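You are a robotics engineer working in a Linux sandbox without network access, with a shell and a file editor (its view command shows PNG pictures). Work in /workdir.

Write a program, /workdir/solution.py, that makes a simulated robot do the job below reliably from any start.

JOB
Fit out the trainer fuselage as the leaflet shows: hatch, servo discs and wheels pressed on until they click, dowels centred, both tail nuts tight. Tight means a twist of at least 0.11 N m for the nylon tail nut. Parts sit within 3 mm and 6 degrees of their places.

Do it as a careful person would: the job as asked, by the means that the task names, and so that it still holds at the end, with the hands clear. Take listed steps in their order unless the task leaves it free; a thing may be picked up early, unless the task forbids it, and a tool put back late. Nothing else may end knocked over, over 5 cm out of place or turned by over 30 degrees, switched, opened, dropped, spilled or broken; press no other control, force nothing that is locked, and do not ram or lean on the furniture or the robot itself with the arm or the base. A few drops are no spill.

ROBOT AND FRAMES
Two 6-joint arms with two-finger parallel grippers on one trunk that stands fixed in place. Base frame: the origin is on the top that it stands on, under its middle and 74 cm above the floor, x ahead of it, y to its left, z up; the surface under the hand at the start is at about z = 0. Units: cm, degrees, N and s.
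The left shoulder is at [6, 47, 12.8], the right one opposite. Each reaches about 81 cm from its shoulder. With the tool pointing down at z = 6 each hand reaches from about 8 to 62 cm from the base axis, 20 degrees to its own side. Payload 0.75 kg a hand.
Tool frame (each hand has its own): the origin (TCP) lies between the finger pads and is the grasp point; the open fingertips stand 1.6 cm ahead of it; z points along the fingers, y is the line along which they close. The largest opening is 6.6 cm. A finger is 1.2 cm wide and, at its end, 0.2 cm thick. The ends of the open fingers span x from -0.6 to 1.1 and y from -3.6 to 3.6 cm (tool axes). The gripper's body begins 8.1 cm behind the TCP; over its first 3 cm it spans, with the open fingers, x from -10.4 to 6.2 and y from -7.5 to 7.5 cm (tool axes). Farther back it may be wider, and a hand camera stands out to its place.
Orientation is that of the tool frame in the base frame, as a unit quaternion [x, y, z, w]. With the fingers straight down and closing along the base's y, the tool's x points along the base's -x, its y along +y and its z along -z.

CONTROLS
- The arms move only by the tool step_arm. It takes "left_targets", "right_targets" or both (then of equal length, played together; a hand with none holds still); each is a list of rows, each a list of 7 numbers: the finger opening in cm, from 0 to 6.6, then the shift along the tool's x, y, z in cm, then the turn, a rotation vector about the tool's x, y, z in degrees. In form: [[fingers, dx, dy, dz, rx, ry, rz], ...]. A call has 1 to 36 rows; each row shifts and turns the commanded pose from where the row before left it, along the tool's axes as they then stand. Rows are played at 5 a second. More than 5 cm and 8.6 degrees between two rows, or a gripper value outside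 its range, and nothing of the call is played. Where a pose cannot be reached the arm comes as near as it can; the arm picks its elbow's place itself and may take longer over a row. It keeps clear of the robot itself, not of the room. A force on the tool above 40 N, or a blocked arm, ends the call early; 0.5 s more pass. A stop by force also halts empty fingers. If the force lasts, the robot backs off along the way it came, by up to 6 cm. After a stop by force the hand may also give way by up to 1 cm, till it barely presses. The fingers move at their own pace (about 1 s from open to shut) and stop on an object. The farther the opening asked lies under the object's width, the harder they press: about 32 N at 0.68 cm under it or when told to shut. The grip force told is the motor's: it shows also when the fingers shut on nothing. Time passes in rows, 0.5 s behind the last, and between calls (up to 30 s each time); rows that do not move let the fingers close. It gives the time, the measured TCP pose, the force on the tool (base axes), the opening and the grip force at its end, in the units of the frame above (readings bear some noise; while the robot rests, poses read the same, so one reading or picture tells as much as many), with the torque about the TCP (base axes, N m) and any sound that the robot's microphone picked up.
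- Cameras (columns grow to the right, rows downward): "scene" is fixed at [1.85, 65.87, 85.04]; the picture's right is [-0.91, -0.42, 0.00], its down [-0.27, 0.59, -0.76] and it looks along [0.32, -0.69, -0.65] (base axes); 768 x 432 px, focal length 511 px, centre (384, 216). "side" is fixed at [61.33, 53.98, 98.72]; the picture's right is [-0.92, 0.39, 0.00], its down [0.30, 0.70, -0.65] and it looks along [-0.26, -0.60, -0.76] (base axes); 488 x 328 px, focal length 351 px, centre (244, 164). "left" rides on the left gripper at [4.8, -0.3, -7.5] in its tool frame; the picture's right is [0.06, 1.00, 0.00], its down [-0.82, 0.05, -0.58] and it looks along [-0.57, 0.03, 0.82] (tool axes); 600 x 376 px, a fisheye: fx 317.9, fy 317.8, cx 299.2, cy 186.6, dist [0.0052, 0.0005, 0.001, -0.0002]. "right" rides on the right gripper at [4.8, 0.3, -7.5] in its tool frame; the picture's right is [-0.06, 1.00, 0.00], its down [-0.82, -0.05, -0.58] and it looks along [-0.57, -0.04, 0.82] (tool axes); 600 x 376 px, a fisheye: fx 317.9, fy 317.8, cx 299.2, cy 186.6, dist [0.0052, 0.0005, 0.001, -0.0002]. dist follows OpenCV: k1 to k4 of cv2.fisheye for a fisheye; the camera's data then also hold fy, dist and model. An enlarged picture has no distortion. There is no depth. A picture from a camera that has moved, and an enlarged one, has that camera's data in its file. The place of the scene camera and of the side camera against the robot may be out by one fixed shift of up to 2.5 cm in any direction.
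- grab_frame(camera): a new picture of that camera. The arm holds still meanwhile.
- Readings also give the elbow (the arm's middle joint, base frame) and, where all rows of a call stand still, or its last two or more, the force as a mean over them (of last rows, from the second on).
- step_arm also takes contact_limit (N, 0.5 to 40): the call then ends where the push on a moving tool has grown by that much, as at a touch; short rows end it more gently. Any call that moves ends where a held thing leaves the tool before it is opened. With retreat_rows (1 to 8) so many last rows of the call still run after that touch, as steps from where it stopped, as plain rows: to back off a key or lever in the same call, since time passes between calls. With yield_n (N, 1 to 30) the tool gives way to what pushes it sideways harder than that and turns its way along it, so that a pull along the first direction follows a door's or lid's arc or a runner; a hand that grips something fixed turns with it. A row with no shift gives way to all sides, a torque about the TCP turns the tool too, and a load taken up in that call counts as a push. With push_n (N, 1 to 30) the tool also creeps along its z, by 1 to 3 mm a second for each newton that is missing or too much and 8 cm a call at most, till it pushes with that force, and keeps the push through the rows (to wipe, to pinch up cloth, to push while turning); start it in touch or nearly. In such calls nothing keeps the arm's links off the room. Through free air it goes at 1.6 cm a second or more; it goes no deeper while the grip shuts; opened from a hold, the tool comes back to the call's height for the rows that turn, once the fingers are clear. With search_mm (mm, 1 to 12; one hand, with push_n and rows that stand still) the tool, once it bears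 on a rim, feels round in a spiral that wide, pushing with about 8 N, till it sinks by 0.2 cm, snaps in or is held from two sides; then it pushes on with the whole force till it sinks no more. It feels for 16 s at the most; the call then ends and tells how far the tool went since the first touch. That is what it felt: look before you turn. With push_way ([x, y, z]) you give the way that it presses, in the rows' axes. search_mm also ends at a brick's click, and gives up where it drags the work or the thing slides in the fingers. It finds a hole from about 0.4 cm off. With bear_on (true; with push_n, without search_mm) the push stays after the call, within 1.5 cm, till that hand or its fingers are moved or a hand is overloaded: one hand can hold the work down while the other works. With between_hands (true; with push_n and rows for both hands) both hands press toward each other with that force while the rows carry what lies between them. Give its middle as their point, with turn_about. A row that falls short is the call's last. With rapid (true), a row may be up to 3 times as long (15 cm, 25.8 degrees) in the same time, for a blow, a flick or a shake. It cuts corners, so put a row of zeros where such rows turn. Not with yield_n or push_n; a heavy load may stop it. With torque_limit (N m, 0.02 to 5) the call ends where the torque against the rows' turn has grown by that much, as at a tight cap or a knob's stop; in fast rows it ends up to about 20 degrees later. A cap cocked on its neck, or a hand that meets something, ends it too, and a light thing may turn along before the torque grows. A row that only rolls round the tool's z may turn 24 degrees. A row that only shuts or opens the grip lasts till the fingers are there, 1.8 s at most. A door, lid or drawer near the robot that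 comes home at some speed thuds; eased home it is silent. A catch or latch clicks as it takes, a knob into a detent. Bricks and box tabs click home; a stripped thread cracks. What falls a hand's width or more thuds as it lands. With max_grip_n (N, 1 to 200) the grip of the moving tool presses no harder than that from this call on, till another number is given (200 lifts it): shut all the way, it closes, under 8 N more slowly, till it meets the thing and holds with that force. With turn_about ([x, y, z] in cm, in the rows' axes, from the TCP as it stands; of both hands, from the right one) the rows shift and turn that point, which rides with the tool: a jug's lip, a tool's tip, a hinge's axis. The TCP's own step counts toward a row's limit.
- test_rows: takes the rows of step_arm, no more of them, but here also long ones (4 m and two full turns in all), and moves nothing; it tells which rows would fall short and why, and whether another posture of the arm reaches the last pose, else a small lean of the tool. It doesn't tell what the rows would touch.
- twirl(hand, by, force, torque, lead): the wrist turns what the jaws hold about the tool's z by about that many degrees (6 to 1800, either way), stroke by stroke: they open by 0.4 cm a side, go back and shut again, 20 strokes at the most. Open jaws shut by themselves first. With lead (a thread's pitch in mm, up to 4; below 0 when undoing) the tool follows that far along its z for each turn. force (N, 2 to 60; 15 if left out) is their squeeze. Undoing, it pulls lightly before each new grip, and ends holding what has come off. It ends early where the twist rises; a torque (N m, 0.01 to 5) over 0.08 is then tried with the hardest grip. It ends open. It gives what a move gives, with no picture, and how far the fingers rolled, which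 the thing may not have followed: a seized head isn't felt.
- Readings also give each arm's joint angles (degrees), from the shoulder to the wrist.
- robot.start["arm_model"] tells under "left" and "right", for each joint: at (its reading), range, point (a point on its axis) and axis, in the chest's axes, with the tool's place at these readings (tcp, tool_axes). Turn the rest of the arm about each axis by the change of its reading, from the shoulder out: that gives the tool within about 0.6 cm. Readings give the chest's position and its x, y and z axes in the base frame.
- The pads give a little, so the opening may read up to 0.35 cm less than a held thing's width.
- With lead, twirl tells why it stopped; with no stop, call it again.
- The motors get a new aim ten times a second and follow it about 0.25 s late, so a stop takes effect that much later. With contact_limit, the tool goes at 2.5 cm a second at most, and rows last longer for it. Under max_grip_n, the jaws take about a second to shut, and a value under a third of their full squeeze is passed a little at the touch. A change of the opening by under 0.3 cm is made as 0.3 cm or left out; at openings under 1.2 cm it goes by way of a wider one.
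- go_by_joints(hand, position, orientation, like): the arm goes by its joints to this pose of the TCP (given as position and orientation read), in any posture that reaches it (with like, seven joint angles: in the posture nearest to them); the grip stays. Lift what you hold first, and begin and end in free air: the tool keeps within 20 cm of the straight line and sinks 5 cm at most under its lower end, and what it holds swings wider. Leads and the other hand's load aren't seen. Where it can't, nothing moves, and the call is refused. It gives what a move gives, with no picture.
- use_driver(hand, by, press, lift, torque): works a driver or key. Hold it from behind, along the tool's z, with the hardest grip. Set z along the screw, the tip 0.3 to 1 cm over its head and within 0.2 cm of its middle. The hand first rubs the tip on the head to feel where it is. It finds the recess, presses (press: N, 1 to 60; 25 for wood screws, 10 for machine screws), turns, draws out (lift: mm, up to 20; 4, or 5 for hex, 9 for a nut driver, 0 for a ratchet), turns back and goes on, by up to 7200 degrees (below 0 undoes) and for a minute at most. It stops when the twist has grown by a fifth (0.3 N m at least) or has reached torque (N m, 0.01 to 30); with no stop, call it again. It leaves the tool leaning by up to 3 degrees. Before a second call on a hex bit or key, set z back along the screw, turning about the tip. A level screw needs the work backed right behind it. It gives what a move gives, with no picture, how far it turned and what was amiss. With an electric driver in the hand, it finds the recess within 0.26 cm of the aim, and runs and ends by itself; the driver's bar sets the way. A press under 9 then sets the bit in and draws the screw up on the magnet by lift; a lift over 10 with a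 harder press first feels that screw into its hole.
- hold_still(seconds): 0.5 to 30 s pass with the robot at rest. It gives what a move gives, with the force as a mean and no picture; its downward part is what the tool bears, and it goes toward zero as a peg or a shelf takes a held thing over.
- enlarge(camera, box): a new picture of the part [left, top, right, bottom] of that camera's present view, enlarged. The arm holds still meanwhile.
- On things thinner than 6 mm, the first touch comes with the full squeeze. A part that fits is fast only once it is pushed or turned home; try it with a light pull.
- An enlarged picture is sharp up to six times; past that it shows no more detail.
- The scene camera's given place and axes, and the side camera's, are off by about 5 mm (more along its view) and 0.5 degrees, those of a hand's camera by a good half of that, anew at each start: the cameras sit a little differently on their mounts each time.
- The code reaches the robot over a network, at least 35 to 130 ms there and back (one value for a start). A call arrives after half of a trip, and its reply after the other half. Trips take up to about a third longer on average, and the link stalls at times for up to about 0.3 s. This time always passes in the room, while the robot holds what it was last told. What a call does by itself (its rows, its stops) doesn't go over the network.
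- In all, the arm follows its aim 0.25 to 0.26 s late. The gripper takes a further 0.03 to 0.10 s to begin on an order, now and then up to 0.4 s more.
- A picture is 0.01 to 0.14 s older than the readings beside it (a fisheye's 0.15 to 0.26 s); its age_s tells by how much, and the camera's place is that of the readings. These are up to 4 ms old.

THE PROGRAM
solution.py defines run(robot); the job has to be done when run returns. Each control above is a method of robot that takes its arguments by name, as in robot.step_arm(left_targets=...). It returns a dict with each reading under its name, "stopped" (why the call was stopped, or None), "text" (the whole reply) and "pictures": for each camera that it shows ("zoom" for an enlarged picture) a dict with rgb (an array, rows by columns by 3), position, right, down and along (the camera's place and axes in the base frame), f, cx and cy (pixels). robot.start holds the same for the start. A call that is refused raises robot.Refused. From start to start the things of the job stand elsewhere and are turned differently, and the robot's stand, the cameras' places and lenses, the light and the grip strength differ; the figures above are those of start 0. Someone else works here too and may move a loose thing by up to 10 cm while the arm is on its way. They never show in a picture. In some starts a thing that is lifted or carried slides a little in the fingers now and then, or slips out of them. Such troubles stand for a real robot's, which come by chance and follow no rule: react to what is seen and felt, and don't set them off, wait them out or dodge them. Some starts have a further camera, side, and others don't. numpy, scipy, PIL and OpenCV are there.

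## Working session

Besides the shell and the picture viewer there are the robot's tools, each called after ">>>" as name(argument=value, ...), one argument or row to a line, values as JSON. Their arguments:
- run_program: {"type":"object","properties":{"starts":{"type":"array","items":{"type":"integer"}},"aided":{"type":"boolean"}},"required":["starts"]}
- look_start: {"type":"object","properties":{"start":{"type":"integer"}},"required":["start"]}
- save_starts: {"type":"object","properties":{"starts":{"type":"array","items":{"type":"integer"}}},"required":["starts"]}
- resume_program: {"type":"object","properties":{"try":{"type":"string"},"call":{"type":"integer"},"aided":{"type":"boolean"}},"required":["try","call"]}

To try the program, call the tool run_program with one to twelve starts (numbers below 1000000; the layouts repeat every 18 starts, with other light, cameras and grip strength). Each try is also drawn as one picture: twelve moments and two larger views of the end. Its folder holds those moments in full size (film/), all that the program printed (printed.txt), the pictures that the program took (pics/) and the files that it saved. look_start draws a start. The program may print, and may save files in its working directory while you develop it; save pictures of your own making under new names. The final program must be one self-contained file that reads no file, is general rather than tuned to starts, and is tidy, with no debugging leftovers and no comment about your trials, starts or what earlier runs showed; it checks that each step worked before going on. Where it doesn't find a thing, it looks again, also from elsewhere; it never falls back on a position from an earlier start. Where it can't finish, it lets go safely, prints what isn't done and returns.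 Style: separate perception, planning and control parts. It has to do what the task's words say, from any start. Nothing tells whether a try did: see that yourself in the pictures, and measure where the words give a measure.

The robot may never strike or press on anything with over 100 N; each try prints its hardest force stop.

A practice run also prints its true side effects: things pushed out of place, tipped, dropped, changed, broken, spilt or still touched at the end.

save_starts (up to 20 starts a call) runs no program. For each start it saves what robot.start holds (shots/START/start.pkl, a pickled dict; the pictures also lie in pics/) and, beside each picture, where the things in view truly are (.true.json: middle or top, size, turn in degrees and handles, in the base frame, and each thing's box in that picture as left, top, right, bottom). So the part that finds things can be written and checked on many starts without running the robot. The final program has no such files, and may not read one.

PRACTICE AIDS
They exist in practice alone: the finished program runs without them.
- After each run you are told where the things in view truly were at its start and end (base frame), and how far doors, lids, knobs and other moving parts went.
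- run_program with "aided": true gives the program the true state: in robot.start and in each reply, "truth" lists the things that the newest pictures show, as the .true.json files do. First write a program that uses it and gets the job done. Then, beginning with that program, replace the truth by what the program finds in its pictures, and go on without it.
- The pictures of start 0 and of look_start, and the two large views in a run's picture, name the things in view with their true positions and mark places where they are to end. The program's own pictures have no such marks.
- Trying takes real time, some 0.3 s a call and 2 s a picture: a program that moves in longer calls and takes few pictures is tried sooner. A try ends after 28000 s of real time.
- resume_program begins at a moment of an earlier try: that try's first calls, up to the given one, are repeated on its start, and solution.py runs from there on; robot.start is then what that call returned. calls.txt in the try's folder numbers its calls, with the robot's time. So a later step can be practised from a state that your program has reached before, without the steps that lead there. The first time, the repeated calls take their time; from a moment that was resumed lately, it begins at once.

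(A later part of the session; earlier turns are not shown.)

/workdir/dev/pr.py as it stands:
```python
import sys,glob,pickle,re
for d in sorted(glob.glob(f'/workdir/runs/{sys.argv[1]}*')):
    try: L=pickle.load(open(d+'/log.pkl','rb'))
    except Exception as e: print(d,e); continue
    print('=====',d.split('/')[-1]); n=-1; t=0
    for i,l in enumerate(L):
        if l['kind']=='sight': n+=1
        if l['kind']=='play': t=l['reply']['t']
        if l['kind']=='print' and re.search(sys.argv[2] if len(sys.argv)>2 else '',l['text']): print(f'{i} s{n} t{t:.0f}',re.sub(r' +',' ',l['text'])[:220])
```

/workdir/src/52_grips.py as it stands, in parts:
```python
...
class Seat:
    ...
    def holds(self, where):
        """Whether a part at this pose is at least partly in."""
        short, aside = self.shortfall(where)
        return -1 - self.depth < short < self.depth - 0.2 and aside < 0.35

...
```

>>> run_program(
  starts=[38,34,33,35],
)

```text
start 38: the program ran to its end; ended at 230 s after 125 calls; force stops 0; side effects: none; picture: runs/036_start38/film.png
truly, at the start (base frame, cm): fuel tank middle [33.4, 33.2, 1.9], turned -94.0 degrees; receiver pack middle [21.8, -8.0, 1.4], turned -72.0 degrees; radio receiver middle [29.2, -11.6, 0.9], turned -88.0 degrees; tray servo middle [21.1, -15.1, 2.1], turned -91.0 degrees; tray servo middle [26.7, -32.4, 2.1], turned -85.0 degrees; tray servo middle [21.8, -19.6, 2.1], turned -68.0 degrees; wing dowel middle [24.8, 5.2, 1.9], turned -111.0 degrees; wing dowel middle [23.6, 2.2, 1.9], turned -111.0 degrees; tailplane middle [33.6, -52.2, 2.1], turned -93.0 degrees; tail fin middle [49.5, 24.4, 5.6], turned -80.0 degrees; tank hatch middle [19.3, 16.2, 1.1], turned -106.0 degrees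; servo disc middle [30.0, -16.5, 0.5], turned -72.0 degrees; servo disc middle [29.3, -20.9, 0.5], turned -91.0 degrees; servo disc middle [33.7, -31.0, 0.5], turned -97.0 degrees; nylon tail nut middle [15.6, -21.7, 0.6], turned -109.0 degrees; nylon tail nut middle [12.3, -26.0, 0.6], turned -55.0 degrees
truly, at the end (base frame, cm): fuel tank middle [33.4, 33.2, 1.9], turned -94.0 degrees; receiver pack middle [21.8, -8.0, 1.4], turned -72.0 degrees; radio receiver middle [29.2, -11.6, 0.9], turned -88.0 degrees; tray servo middle [21.1, -15.1, 2.1], turned -91.0 degrees; tray servo middle [26.7, -32.4, 2.1], turned -85.0 degrees; tray servo middle [21.8, -19.6, 2.1], turned -68.0 degrees; wing dowel middle [39.1, 4.1, 12.0], turned -90.0 degrees; wing dowel middle [38.8, -20.1, 12.0], turned -90.0 degrees; tailplane middle [33.6, -52.2, 2.1], turned -93.0 degrees; tail fin middle [49.5, 24.4, 5.6], turned -80.0 degrees; tank hatch middle [19.3, 16.2, 1.1], turned -106.0 degrees; servo disc middle [30.0, -16.5, 0.5], turned -72.0 degrees; servo disc middle [29.3, -20.9, 0.5], turned -91.0 degrees; servo disc middle [33.7, -31.0, 0.5], turned -97.0 degrees; nylon tail nut middle [15.6, -21.7, 0.6], turned -109.0 degrees; nylon tail nut middle [12.3, -26.0, 0.6], turned -55.0 degrees
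front dowel done at 145.8 99.3
rear dowel NOT SEATED
rear dowel done at 152.0 224.9
real 388 cpu 66

start 34: the program ran to its end; ended at 150 s after 73 calls; force stops 0; side effects: none; picture: runs/036_start34/film.png
truly, at the start (base frame, cm): fuel tank middle [30.4, 32.7, 1.9], turned -99.0 degrees; receiver pack middle [16.0, -9.1, 1.4], turned -81.0 degrees; radio receiver middle [27.9, -11.2, 0.9], turned -88.0 degrees; tray servo middle [21.6, -15.5, 2.1], turned -91.0 degrees; tray servo middle [13.1, -18.1, 2.1], turned -72.0 degrees; tray servo middle [17.8, -25.4, 2.1], turned -86.0 degrees; wing dowel middle [21.5, 3.3, 1.9], turned -120.0 degrees; wing dowel middle [19.9, 0.6, 1.9], turned -120.0 degrees; tailplane middle [46.0, -47.1, 2.1], turned -79.0 degrees; tail fin middle [47.7, 30.5, 5.6], turned -69.0 degrees; tank hatch middle [23.6, 16.2, 1.1], turned -86.0 degrees; servo disc middle [28.7, -6.9, 0.5], turned -90.0 degrees; servo disc middle [23.4, -19.8, 0.5], turned -102.0 degrees; servo disc middle [26.9, -27.4, 0.5], turned -103.0 degrees; nylon tail nut middle [28.5, -37.2, 0.6], turned -69.0 degrees; nylon tail nut middle [23.1, -37.3, 0.6], turned -125.0 degrees
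truly, at the end (base frame, cm): fuel tank middle [30.4, 32.7, 1.9], turned -99.0 degrees; receiver pack middle [16.0, -9.1, 1.4], turned -81.0 degrees; radio receiver middle [27.9, -11.2, 0.9], turned -88.0 degrees; tray servo middle [21.6, -15.5, 2.1], turned -91.0 degrees; tray servo middle [13.1, -18.1, 2.1], turned -72.0 degrees; tray servo middle [17.8, -25.4, 2.1], turned -86.0 degrees; wing dowel middle [39.6, 4.1, 12.0], turned -90.0 degrees; wing dowel middle [19.9, 0.7, 1.9], turned -121.0 degrees; tailplane middle [46.0, -47.1, 2.1], turned -79.0 degrees; tail fin middle [47.7, 30.5, 5.6], turned -69.0 degrees; tank hatch middle [23.6, 16.2, 1.1], turned -86.0 degrees; servo disc middle [28.7, -6.9, 0.5], turned -90.0 degrees; servo disc middle [23.4, -19.8, 0.5], turned -102.0 degrees; servo disc middle [26.9, -27.4, 0.5], turned -103.0 degrees; nylon tail nut middle [28.5, -37.2, 0.6], turned -69.0 degrees; nylon tail nut middle [23.1, -37.3, 0.6], turned -125.0 degrees
front dowel NOT SEATED
front dowel FAILED no grip reaches both the part and its place
real 269 cpu 66

start 33: the program ran to its end; ended at 242 s after 153 calls; force stops 0; side effects: none; picture: runs/036_start33/film.png
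truly, at the start (base frame, cm): fuel tank middle [30.1, 28.6, 1.9], turned -99.0 degrees; receiver pack middle [21.4, -13.8, 1.4], turned -76.0 degrees; radio receiver middle [32.5, -11.8, 0.9], turned -65.0 degrees; tray servo middle [22.1, -18.9, 2.1], turned -85.0 degrees; tray servo middle [19.4, -24.8, 2.1], turned -81.0 degrees; tray servo middle [35.4, -38.1, 2.1], turned -113.0 degrees; wing dowel middle [30.5, 2.4, 1.9], turned -111.0 degrees; wing dowel middle [29.4, -0.5, 1.9], turned -111.0 degrees; tailplane middle [46.6, -52.1, 2.1], turned -60.0 degrees; tail fin middle [61.0, 23.8, 5.6], turned -84.0 degrees; tank hatch middle [24.9, 14.0, 1.1], turned -83.0 degrees; servo disc middle [31.8, -20.8, 0.5], turned -103.0 degrees; servo disc middle [32.6, -27.1, 0.5], turned -97.0 degrees; servo disc middle [25.7, -32.2, 0.5], turned -86.0 degrees; nylon tail nut middle [28.6, -36.6, 0.6], turned -80.0 degrees; nylon tail nut middle [25.4, -42.0, 0.6], turned -93.0 degrees
truly, at the end (base frame, cm): fuel tank middle [30.1, 28.6, 1.9], turned -99.0 degrees; receiver pack middle [21.4, -13.8, 1.4], turned -76.0 degrees; radio receiver middle [32.5, -11.8, 0.9], turned -65.0 degrees; tray servo middle [22.1, -18.9, 2.1], turned -85.0 degrees; tray servo middle [19.4, -24.8, 2.1], turned -81.0 degrees; tray servo middle [35.4, -38.1, 2.1], turned -113.0 degrees; wing dowel middle [44.0, -25.1, 12.0], turned -90.0 degrees; wing dowel middle [44.2, -0.9, 12.0], turned -90.0 degrees; tailplane middle [46.6, -52.1, 2.1], turned -60.0 degrees; tail fin middle [61.0, 23.8, 5.6], turned -84.0 degrees; tank hatch middle [24.9, 14.0, 1.1], turned -83.0 degrees; servo disc middle [31.8, -20.8, 0.5], turned -103.0 degrees; servo disc middle [32.6, -27.1, 0.5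], turned -97.0 degrees; servo disc middle [25.7, -32.2, 0.5], turned -86.0 degrees; nylon tail nut middle [28.6, -36.6, 0.6], turned -80.0 degrees; nylon tail nut middle [25.4, -42.0, 0.6], turned -93.0 degrees
front dowel done at 40.3 146.1
rear dowel NOT SEATED
rear dowel done at 40.3 237.1
real 419 cpu 71

start 35: the program ran to its end; ended at 246 s after 151 calls; force stops 0; side effects: none; picture: runs/036_start35/film.png
truly, at the start (base frame, cm): fuel tank middle [35.6, 25.6, 1.9], turned -85.0 degrees; receiver pack middle [24.8, -15.0, 1.4], turned -83.0 degrees; radio receiver middle [33.8, -9.1, 0.9], turned -91.0 degrees; tray servo middle [23.5, -21.4, 2.1], turned -90.0 degrees; tray servo middle [26.2, -26.1, 2.1], turned -67.0 degrees; tray servo middle [15.4, -23.9, 2.1], turned -75.0 degrees; wing dowel middle [26.5, -0.7, 1.9], turned -96.0 degrees; wing dowel middle [26.1, -3.8, 1.9], turned -96.0 degrees; tailplane middle [46.4, -51.3, 2.1], turned -111.0 degrees; tail fin middle [57.8, 21.6, 5.6], turned -69.0 degrees; tank hatch middle [22.6, 12.3, 1.1], turned -89.0 degrees; servo disc middle [34.8, -19.8, 0.5], turned -92.0 degrees; servo disc middle [34.2, -25.3, 0.5], turned -114.0 degrees; servo disc middle [24.3, -31.1, 0.5], turned -106.0 degrees; nylon tail nut middle [30.2, -46.5, 0.6], turned -70.0 degrees; nylon tail nut middle [24.6, -37.9, 0.6], turned -91.0 degrees
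truly, at the end (base frame, cm): fuel tank middle [35.6, 25.6, 1.9], turned -85.0 degrees; receiver pack middle [24.8, -15.0, 1.4], turned -83.0 degrees; radio receiver middle [33.8, -9.1, 0.9], turned -91.0 degrees; tray servo middle [23.5, -21.4, 2.1], turned -90.0 degrees; tray servo middle [26.2, -26.1, 2.1], turned -67.0 degrees; tray servo middle [15.4, -23.9, 2.1], turned -75.0 degrees; wing dowel middle [43.9, -25.1, 12.0], turned -90.0 degrees; wing dowel middle [44.0, -0.9, 12.0], turned -90.0 degrees; tailplane middle [46.4, -51.3, 2.1], turned -111.0 degrees; tail fin middle [57.8, 21.6, 5.6], turned -69.0 degrees; tank hatch middle [22.6, 12.3, 1.1], turned -89.0 degrees; servo disc middle [34.8, -19.8, 0.5], turned -92.0 degrees; servo disc middle [34.2, -25.3, 0.5], turned -114.0 degrees; servo disc middle [24.3, -31.1, 0.5], turned -106.0 degrees; nylon tail nut middle [30.2, -46.5, 0.6], turned -70.0 degrees; nylon tail nut middle [24.6, -37.9, 0.6], turned -91.0 degrees
front dowel NOT SEATED
front dowel done at 44.7 152.9
rear dowel NOT SEATED
rear dowel done at 44.7 241.0
real 418 cpu 72
```

```bash
cd /workdir && python dev/pr.py 036 'dowel|held|tip|thread|rim|misaim' | cut -c1-150 | sed 's/short, aside/sa/; s/ dowel//'
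```

```text
===== 036_start33
60 s11 t97 grip miss [ 0.04 -0.05 0.04] width -0.14 tilt 19.6 right 27.5
65 s12 t99 held 0.82 [-0.2 -0. 0.09 0.2 -0.47 0.14]
70 s13 t102 held 0.72 [ 0.12 0.01 -0.18 0.94 0.61 -0.29]
72 s13 t102 tip [ 0. -0. -0.05]
79 s14 t102 held 0.78 [ 0.02 0. -0.04 0.02 -0.52 -0.08]
81 s14 t102 tip [ 0. 0. -0.1]
89 s15 t102 held 0.78 [ 0.07 -0.01 0.04 0.21 -1.97 -0.24]
91 s15 t102 tip [ 0. 0. -0.3]
94 s15 t102 front try 0 miss [ 0.21 0.21 -0.02]
109 s17 t121 thread 3.21 3.19 off [-0.12 -0.06 0.12]
115 s18 t125 thread 2.2 2.38 off [ 0.1 -0.02 0.21]
121 s19 t128 thread 2.2 2.39 off [-0.02 -0.02 0.12]
127 s20 t132 thread 2.2 2.36 off [-0. -0.02 0.16]
133 s21 t137 on rim False
137 s21 t139 front short -0.02
148 s22 t146 front seen 0.7 sa -0.18 0.05 angle 0.55
149 s22 t146 front done at 40.3 146.1
169 s23 t156 grip miss [-0.12 -0.01 -0.18] width -0.14 tilt 19.65 right 28.4
174 s24 t157 held 0.77 [-0.18 0. 0.14 0.01 -0.5 -0.22]
179 s25 t164 held 0.69 [ 0.17 0.01 -0.25 0.88 0.62 0.05]
181 s25 t164 tip [ 0. 0. -0.05]
188 s26 t164 held 0.67 [ 0.13 0. -0.12 0.43 -0.32 -0.19]
190 s26 t164 tip [ 0. 0. -0.02]
198 s27 t164 held 0.67 [ 0.11 0. -0.02 0.4 -1.05 0.21]
200 s27 t164 tip [ 0. 0. -0.07]
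203 s27 t164 rear try 0 miss [ 0.02 -0.08 -0.03]
215 s29 t181 thread 3.34 3.23 off [-0.02 -0.02 0.37]
216 s29 t181 misaim up
222 s30 t186 on rim True
227 s31 t188 thread 3.03 3.02 off [0.06 0.01 0.5 ]
233 s32 t193 on rim True
238 s33 t195 thread 3.1 3.1 off [ 0.02 -0.05 0.5 ]
244 s34 t199 thread 2.2 2.67 off [-0.02 -0.06 0.48]
251 s35 t204 on rim False
256 s35 t207 rear short -0.0
267 s36 t215 rear seen 0.71 sa -0.49 0.05 angle 0.61
268 s36 t215 rear NOT SEATED
277 s37 t221 rear seen 0.49 sa -0.51 0.01 angle 0.35
289 s37 t229 grip miss [0.06 0.07 0.44] width -0.14 tilt 10.6 right 27.7
292 s38 t229 on rim False
297 s38 t229 rear short -0.04
308 s39 t237 rear seen 0.79 sa 0.03 0.08 angle 0.35
309 s39 t237 rear done at 40.3 237.1
===== 036_start34
61 s11 t107 grip miss [ 0.17 0.05 -0.22] width -0.14 tilt 19.57 left 29.6
66 s12 t109 held 0.83 [-0.03 -0.01 -0.03 0.01 -0.06 0.31]
71 s13 t111 held 0.83 [ 0.08 0. -0.11 -0.22 0.26 -0.03]
73 s13 t111 tip [ 0. -0. -0.07]
80 s14 t111 held 0.83 [ 0.08 -0. -0.09 -0.21 -0.29 -0.03]
82 s14 t111 tip [0. 0. 0.03]
90 s15 t111 held 0.85 [ 0.17 0. -0.05 -0.01 -0.35 -0.03]
92 s15 t111 tip [0. 0. 0.03]
95 s15 t111 front try 0 miss [-0.28 0.46 -0.12]
107 s17 t127 thread 3.26 3.16 off [-0.03 -0.03 0.31]
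113 s18 t132 on rim False
123 s18 t134 front short -0.06
134 s19 t143 front seen 0.69 sa -0.59 0.09 angle 0.46
135 s19 t143 front NOT SEATED
136 s19 t143 front FAILED no grip reaches both the part and its place
===== 036_start35
60 s11 t102 grip miss [-0.11 -0.02 -0.09] width -0.15 tilt 19.68 right 32.0
65 s12 t104 held 0.82 [-0.11 -0.01 -0. 0.43 -0.84 -0.07]
70 s13 t106 held 0.76 [ 0.09 0.01 -0.19 0.65 0.67 -0.12]
72 s13 t106 tip [-0. 0. -0.1]
79 s14 t106 held 0.81 [ 0.11 -0.01 -0.12 -0.11 -0.61 -0.01]
81 s14 t106 tip [ 0. 0. -0.07]
84 s14 t106 front try 0 miss [-0.02 -0.11 -0.07]
96 s16 t120 thread 3.21 3.11 off [-0.08 -0.03 0.48]
104 s17 t127 on rim False
106 s17 t129 front short 0.01
117 s18 t134 front seen 0.67 sa -0.35 0.03 angle 0.5
118 s18 t134 front NOT SEATED
127 s19 t138 front seen 0.84 sa -0.29 0.03 angle 0.59
139 s19 t144 grip miss [-0.06 0.11 -0.32] width -0.13 tilt 19.04 right 31.9
142 s20 t144 on rim False
151 s20 t144 front short 0.1
162 s21 t153 front seen 0.67 sa 0.02 0.05 angle 0.33
163 s21 t153 front done at 44.7 152.9
183 s22 t162 grip miss [-0.03 -0.06 -0.04] width -0.15 tilt 19.74 right 32.7
188 s23 t164 held 0.84 [-0.08 -0.01 -0.03 0.72 -0.2 -0.3 ]
193 s24 t169 held 0.79 [ 0.09 0.01 -0.19 0.77 0.61 -0.06]
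195 s24 t169 tip [-0. -0. -0.05]
202 s25 t169 held 0.83 [ 0.08 -0. -0.05 0.17 -0.37 -0.1 ]
204 s25 t169 tip [ 0. 0. -0.03]
207 s25 t169 rear try 0 miss [ 0.07 -0.15 0.06]
219 s27 t182 thread 3.16 3.09 off [-0.06 -0.09 0.28]
220 s27 t182 misaim up
226 s28 t188 on rim True
231 s29 t190 thread 2.85 2.83 off [-0.08 -0. 0.5 ]
237 s30 t195 on rim True
242 s31 t197 thread 2.92 2.88 off [ 0.07 -0. 0.5 ]
248 s32 t201 thread 2.2 2.46 off [ 0.03 -0.04 0.5 ]
254 s33 t205 thread 2.2 2.45 off [0.04 0.03 0.17]
260 s34 t210 on rim False
262 s34 t211 rear short 0.05
273 s35 t218 rear seen 0.73 sa -0.26 0.06 angle 0.67
274 s35 t218 rear NOT SEATED
283 s36 t224 rear seen 0.65 sa -0.29 0.03 angle 0.43
295 s36 t232 grip miss [-0.07 -0.05 -0.11] width -0.13 tilt 10.72 right 31.9
298 s37 t232 on rim False
307 s37 t232 rear short 0.05
318 s38 t241 rear seen 0.81 sa 0.07 0.07 angle 0.51
319 s38 t241 rear done at 44.7 241.0
===== 036_start38
61 s11 t111 grip miss [ 0.06 0.02 -0.12] width -0.14 tilt 19.58 left 28.2
66 s12 t113 held 0.79 [-0.14 0.01 0.23 -0.01 -0.86 -0.01]
71 s13 t116 held 0.74 [ 0.1 -0.01 -0.17 -0.96 0.62 0.26]
73 s13 t116 tip [ 0. -0. -0.03]
80 s14 t116 held 0.79 [ 0.06 0. 0.02 0.42 -2.05 0.01]
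82 s14 t116 tip [ 0. 0. -0.3]
85 s14 t116 front try 0 miss [-0.14 0.11 0.01]
100 s16 t133 thread 3.33 3.33 off [ 0.03 -0.03 0.04]
106 s17 t138 on rim False
110 s17 t139 front short 0.06
121 s18 t146 front seen 0.69 sa -0.05 0.06 angle 0.33
122 s18 t146 front done at 145.8 99.3
143 s19 t165 grip miss [ 0.01 -0.07 -0.05] width -0.14 tilt 9.54 right 28.4
148 s20 t167 held 0.76 [ 0.01 0.01 -0.04 0.03 0.16 0.15]
153 s21 t172 held 0.75 [ 0.04 0.02 -0.1 0.27 0.44 0.16]
155 s21 t172 tip [ 0. -0. -0.07]
162 s22 t172 held 0.76 [ 0.03 -0.01 -0.05 0.28 -0.38 -0.1 ]
164 s22 t172 tip [ 0. -0. 0.]
172 s23 t172 held 0.74 [ 0.01 0. 0.03 0.18 -0.14 0.02]
174 s23 t172 tip [ 0. 0. -0.03]
177 s23 t172 rear try 0 miss [ 0.12 0.17 -0.05]
189 s25 t189 thread 3.19 3.14 off [ 0.01 -0.1 0.42]
195 s26 t194 on rim False
197 s26 t196 rear short -0.03
208 s27 t201 rear seen 0.74 sa -0.22 0.06 angle 0.69
209 s27 t201 rear NOT SEATED
218 s28 t207 rear seen 0.6 sa -0.25 0.02 angle 0.44
230 s28 t215 grip miss [-0.04 -0.02 -0.05] width -0.14 tilt 10.56 right 27.7
233 s29 t215 on rim False
242 s29 t215 rear short 0.09
253 s30 t225 rear seen 0.75 sa 0.17 0.04 angle 0.44
254 s30 t225 rear done at 152.0 224.9
```

```bash
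cd /workdir && ls && cat build.sh && wc -l src/*.py && cat src/65_insert.py
```

```text
__pycache__
body.py
build.sh
dev
devlib.py
montage.py
pics
runs
shots
solution.py
src
start0
v
#!/bin/sh
# usage: build.sh [dev files...]
cd /workdir && cat src/*.py "$@" > solution.py && python -m py_compile solution.py && wc -l solution.py
   116 src/10_geometry.py
    58 src/15_arm.py
   108 src/20_solids.py
    68 src/30_shapes.py
    87 src/32_parts.py
   218 src/40_fit.py
   176 src/42_detect.py
   106 src/44_calibration.py
   193 src/46_scene.py
    69 src/50_room.py
   168 src/52_grips.py
   290 src/54_plan.py
   190 src/60_hand.py
   274 src/65_insert.py
   358 src/70_job.py
  2479 total


# ======================================================================================================
# CONTROL: putting a part in
# ======================================================================================================
class Insertion:
    """Brings the load of a hand home. Distances are reckoned back from the part's place, against the seat's way."""
    NUDGE = 4

    def __init__(self, job, hand, plan):
        self.job, self.hand, self.plan, self.seat, self.way = job, hand, plan, plan.seat, plan.seat.way
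        self.offset, self.clear, hand.sounds = np.eye(4), plan.seat.clear, ""

    def tool(self, before):
        return self.offset @ self.seat.before(before) @ self.plan.seated @ inverse(self.hand.hold)

    @property
    def point(self):
        return self.hand.hold[:3, 3]

    @property
    def tips(self):
        return apply(self.hand.hold @ inverse(self.plan.seated) @ self.seat.pose, self.seat.gate.points)

    @property
    def short(self):
        return -self.hand.miss(self.tool(0), self.point) @ self.way

    def wiggle(self, goal, point, force):
        self.hand.wiggle(goal, point, self.way, force, self.NUDGE)

    def take_bearings(self, measure_hold=True):
        sight = self.job.check_hold(self.hand, measure_hold)
        sight.fix_on_fuselage(self.job.scene.solids(self.hand.load))
        if self.hand.unseen > 2 and self.seat in SEATS:
            raise Trouble("it is not in the hand as it was")
        return sight

    def carry_out(self):
        if not self.seat.holds(self.hand.tool @ self.hand.hold):
            self.come_near()
            self.enter()
        self.drive_home()
        self.hand.release()
        self.hand.set_fingers(self.plan.grip.loose)
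        self.leave()

    def drive_home(self):
        hand, seat = self.hand, self.seat
        if seat.depth > 0.6:
            self.advance(seat.short)
        print(seat.name, "short", self.short, hand.sounds)  # DBG
        for _ in range(2):
            if seat.clicks and not hand.clicked() and self.short < 0.75:
                self.press(self.point)
        if seat.clicks and not hand.clicked() and self.short > 0.45:
            raise Trouble("it sticks")

    def come_near(self):
        self.job.move(self.hand, self.tool(self.clear))
        self.take_bearings()

    def leave(self):
        self.job.back_off(self.hand, approach_distance(self.seat.kind, self.plan.grip))

    def draw_out(self):
        self.hand.trace([self.seat.before(self.clear - self.short) @ self.hand.tool])

    def misses(self):
        """How far the part's leading points are from where they meet the gate."""
        return self.hand.miss(self.tool(self.seat.depth), self.tips)

    def creep(self, before, trust=0.5):
        """A step of the approach to the gate."""
        self.hand.creep_along(lambda back: self.tool(self.seat.depth + back), before, trust, self.clear - self.seat.depth)

    def enter(self):
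        """Finds the way through the gate, aiming a little differently each time that it fails."""
        hand, seat, aims = self.hand, self.seat, Aims(self.seat)
        for attempt in range(8):
            self.offset = aims.best()
            for _ in range(3):
                for before, trust in ((1.6, 0), (1.1, 1), (0.65, 0.7)):
                    self.creep(before, trust)
                self.take_bearings()
                self.creep(0.25)
                if np.linalg.norm(np.cross(self.misses().mean(0), self.way)) < 0.8 * seat.gate.capture:
                    break
            self.offset = globals().get("MISAIM", lambda s, a: np.eye(4))(seat, attempt) @ self.offset  # DBG
            self.creep(-0.15)
            tried = hand.tool @ hand.hold @ inverse(seat.before(seat.depth) @ self.plan.seated)
            print(seat.name, "try", attempt, "miss", self.misses().mean(0))  # DBG
            if self.slide_in() if seat.depth > 0.6 else not seat.clicks or self.snap_on(self.tips.mean(0), 0.4 + 0.04 * attempt):
                return
            aims.rule_out(tried)
        raise Trouble("it does not go in")

    def slide_in(self):
        """Pushes on gently, with a wiggle if need be; tells whether the part itself, not just the hand, has gone in."""
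        self.creep(-0.55)
        for last in (False, True):
            if min(self.misses() @ self.way) > 0.3:
                self.take_bearings()
            if min(self.misses() @ self.way) > 0.3:
                return True
            if not last:
                self.wiggle(self.tool(self.short), self.tips.mean(0), 5)
                self.creep(-0.7)
                print("wiggled", self.misses().mean(0))  # DBG
        return False

    def snap_on(self, tip, most):
        """Feels a shallow part into its seat, and presses it only if it has sunk to less than `most` short."""
        hand, entered = self.hand, self.seat.depth - 0.15
        self.wiggle(self.tool(entered), tip, 4)
        print("light", hand.miss(self.tool(0), tip), hand.sounds)  # DBG
        if self.short > entered + 0.05:
            hand.rub(self.tool(self.short - 0.05), tip, self.way, 3, 0.26)
            self.wiggle(self.tool(entered), tip, 4)
            print("rubbed", hand.miss(self.tool(0), tip), hand.sounds)  # DBG
        if self.short < most:
            self.press(tip)
        if self.short < -0.3 and not hand.clicked():
            raise Trouble("it found nothing to hold it")
        return hand.clicked()

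    def press(self, point):
        """Pushes harder and harder till a click is heard, and lets up again."""
        short = self.short
        for share in (0.45, 0.72, 1):
            try:
                if not self.hand.clicked():
                    short = min(short, self.short + 0.1)
                    self.wiggle(self.tool(short), point, share * self.seat.clicks)
                    print("press", share, self.hand.miss(self.tool(0), point), self.hand.reply[self.hand.side + "_force"], self.hand.sounds)  # DBG
            except Stopped:
                print("press stopped", share, self.hand.reply["stopped"], self.hand.miss(self.tool(0), point), self.hand.sounds)  # DBG
                break
        self.hand.push(self.tool(short), point, np.outer([4, 0, 0], self.way))

    def advance(self, end):
        """Goes on in short strokes for as long as the load follows; tells whether it got to the end."""
        for _ in range(8):
            now = self.short
            if now < end + 0.15:
                break
            goal = max(now - 1.5, end - 0.05)
            self.hand.stroke(self.tool(now), self.tool(goal))
            if self.short > goal + 0.3:
                self.wiggle(self.tool(self.short), self.point, 5)
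                print("stuck", now, goal, self.short)  # DBG
            if self.short > now - 0.1:
                break
        return self.short < end + 0.3


class Threading(Insertion):
    """Pushes a dowel through the holes in both walls. It tips easily between the fingers, so its far end is watched."""
    FAR_WALL = DOWEL_HALF_LENGTH - 3.6

    def take_bearings(self):
        hand, outside = self.hand, self.short > self.seat.depth
        sight = super().take_bearings(outside)
        if outside:
            seen = sight.dowel_tip(hand.tool @ hand.hold @ inverse(self.plan.seated) @ self.seat.pose)
            print("tip", seen - apply(hand.tool, self.tips[0]))  # DBG
            hand.hold = swing(PADS[:3, 3], self.tips[0], apply(inverse(hand.tool), seen)) @ hand.hold

    def slide_in(self):
        return super().slide_in() and self.advance(self.seat.depth - 1.5)

    def line_up(self, before):
        """Swings the aim about the near hole by as much as a picture shows the tip to be off the line to the far one."""
        hand, due, near_hole = self.hand, self.seat.before(before) @ self.seat.pose, apply(self.seat.pose, (0, 3.8, 0))
        was, others, sight = hand.tool, self.job.scene.solids(hand.load), self.job.look(hand, AHEAD)
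        sight.fix_on_fuselage(others + placed(DOWEL.solids, due))
        seen = sight.measure(Thing(DOWEL, due), doubt(0.03, [1.5, 0.01, 1.5], pose(near_hole)), others)
        off = np.clip(sight.dowel_tip(seen.pose) - apply(due, DOWEL_TIP), -0.5, 0.5)
        print("thread", before, self.short, "off", off)  # DBG
        self.offset = swing(near_hole, apply(due, DOWEL_TIP) + 0.8 * off, apply(due, DOWEL_TIP)) @ hand.tool @ inverse(was) @ self.offset

    def is_through(self):
        if self.short > self.FAR_WALL - 0.6:
            return False
        sight, due = self.job.look(self.hand, AHEAD), self.seat.before(self.short) @ self.seat.pose
        sight.fix_on_fuselage(self.job.scene.solids(self.hand.load) + placed(DOWEL.solids, due))
        print("on rim", sight.lies_on_rim(due))  # DBG
        return not sight.lies_on_rim(due)

    def thread(self):
        """Pecks at the far wall till the tip goes through."""
        hand, wall = self.hand, self.FAR_WALL
        if not self.advance(wall + 1.1):
            raise Trouble("it sticks in the near hole")
        for attempt in range(12):
            if self.is_through():
                return
            if self.short < wall - 0.6:
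                hand.stroke(self.tool(self.short), self.tool(wall + 0.8))
            self.line_up(wall if attempt and self.short < wall + 0.5 else self.short)
            hand.stroke(hand.tool, self.tool(wall + 1.2))
            hand.stroke(self.tool(wall + 1.2), self.tool(wall - 0.65), 0.3)
            if self.short < wall - 0.33:
                self.advance(wall - 1.1)
        raise Trouble("it does not find the far hole")

    def drive_home(self):
        self.thread()
        self.advance(0)
        for _ in range(4):
            if 0.06 < abs(self.short) < 1:
                self.hand.creep(self.tool(-0.5 * self.short), np.sign(self.short) * self.way, 0)
        print(self.seat.name, "short", self.short)  # DBG


class Mounting(Insertion):
    """Slides a wheel onto its axle. The wheel can swivel between the fingers, so the hand turns about the mouth of
    its hub, as it goes, to wherever there is room."""
    NUDGE = 0

    def __init__(self, job, hand, plan):
        super().__init__(job, hand, plan)
        self.room, self.leans = job.planner.room(hand.load), {}
        self.lay_course()

    @property
    def mouth(self):
        return self.tips[0]

    def poise(self, tool, like, spread=2):
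        return self.job.planner.poise(self.room, self.hand.side, tool, self.mouth, self.hand.opening + 0.15, like, spread)

    def lay_course(self):
        """Finds the turn of the hand at some places along the axle's line, and the best of them to come down at."""
        tool, merits, self.course_hold = self.plan.put() @ spin("y", 6), {}, self.hand.hold
        for before in (0, 0.5, 1, 1.6, 2.5, 3.8, 5.2):
            tool = self.poise(super().tool(before), tool, 2 if before else 6)
            margin = self.job.planner.margin(self.room, self.hand.side, tool, self.hand.opening + 0.15)
            footing = self.room.gap(moved_balls(self.seat.before(before) @ self.seat.pose, SKINS[WHEEL]), 0.1)
            self.leans[before] = turn_vector(inverse(self.plan.put()) @ tool)
            merits[before] = min(margin, 0.4) + footing - 0.02 * abs(before - 3.6)
            print("lean", before, np.degrees(turn_vector(inverse(self.plan.put()) @ tool)), margin, footing)  # DBG
        self.clear = max((2.5, 3.8, 5.2), key=merits.get)

    def take_bearings(self):
        super().take_bearings()
        if angle_between(self.hand.hold, self.course_hold) > 4 and self.short > self.seat.depth:
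            self.lay_course()

    def tool(self, before):
        """At first the mouth is kept on the axle's line; once the axle squares the wheel up, its middle is."""
        leaning = [np.interp(before, list(self.leans), angles) for angles in np.transpose(list(self.leans.values()))]
        turn = self.plan.put()[:3, :3] @ turn_matrix(leaning)
        anchor = self.point + np.clip((before - self.seat.depth + 1) / 0.7, 0, 1) * (self.mouth - self.point)
        return pose(apply(super().tool(before), anchor) - turn @ anchor, turn)

    def upward(self, tool):
        """Poses that lead from this one up into the open."""
        poses = [tool]
        for _ in range(3):
            poses.append(self.poise(shift(z=1.2) @ poses[-1], poses[-1], 1))
        return poses

    def come_near(self):
        self.job.move(self.hand, self.upward(self.tool(self.clear))[-1])
        self.take_bearings()
        self.hand.trace(self.upward(self.tool(self.clear))[::-1])
        print("down", self.hand.miss(self.tool(self.clear), self.mouth), self.hand.reply[self.hand.side + "_force"])  # DBG

    def leave(self):
        self.hand.trace(self.upward(self.hand.tool))

    def draw_out(self):
        self.hand.trace([self.tool(before) for before in self.leans if self.short < before < self.clear] + self.upward(self.tool(self.clear)))
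```

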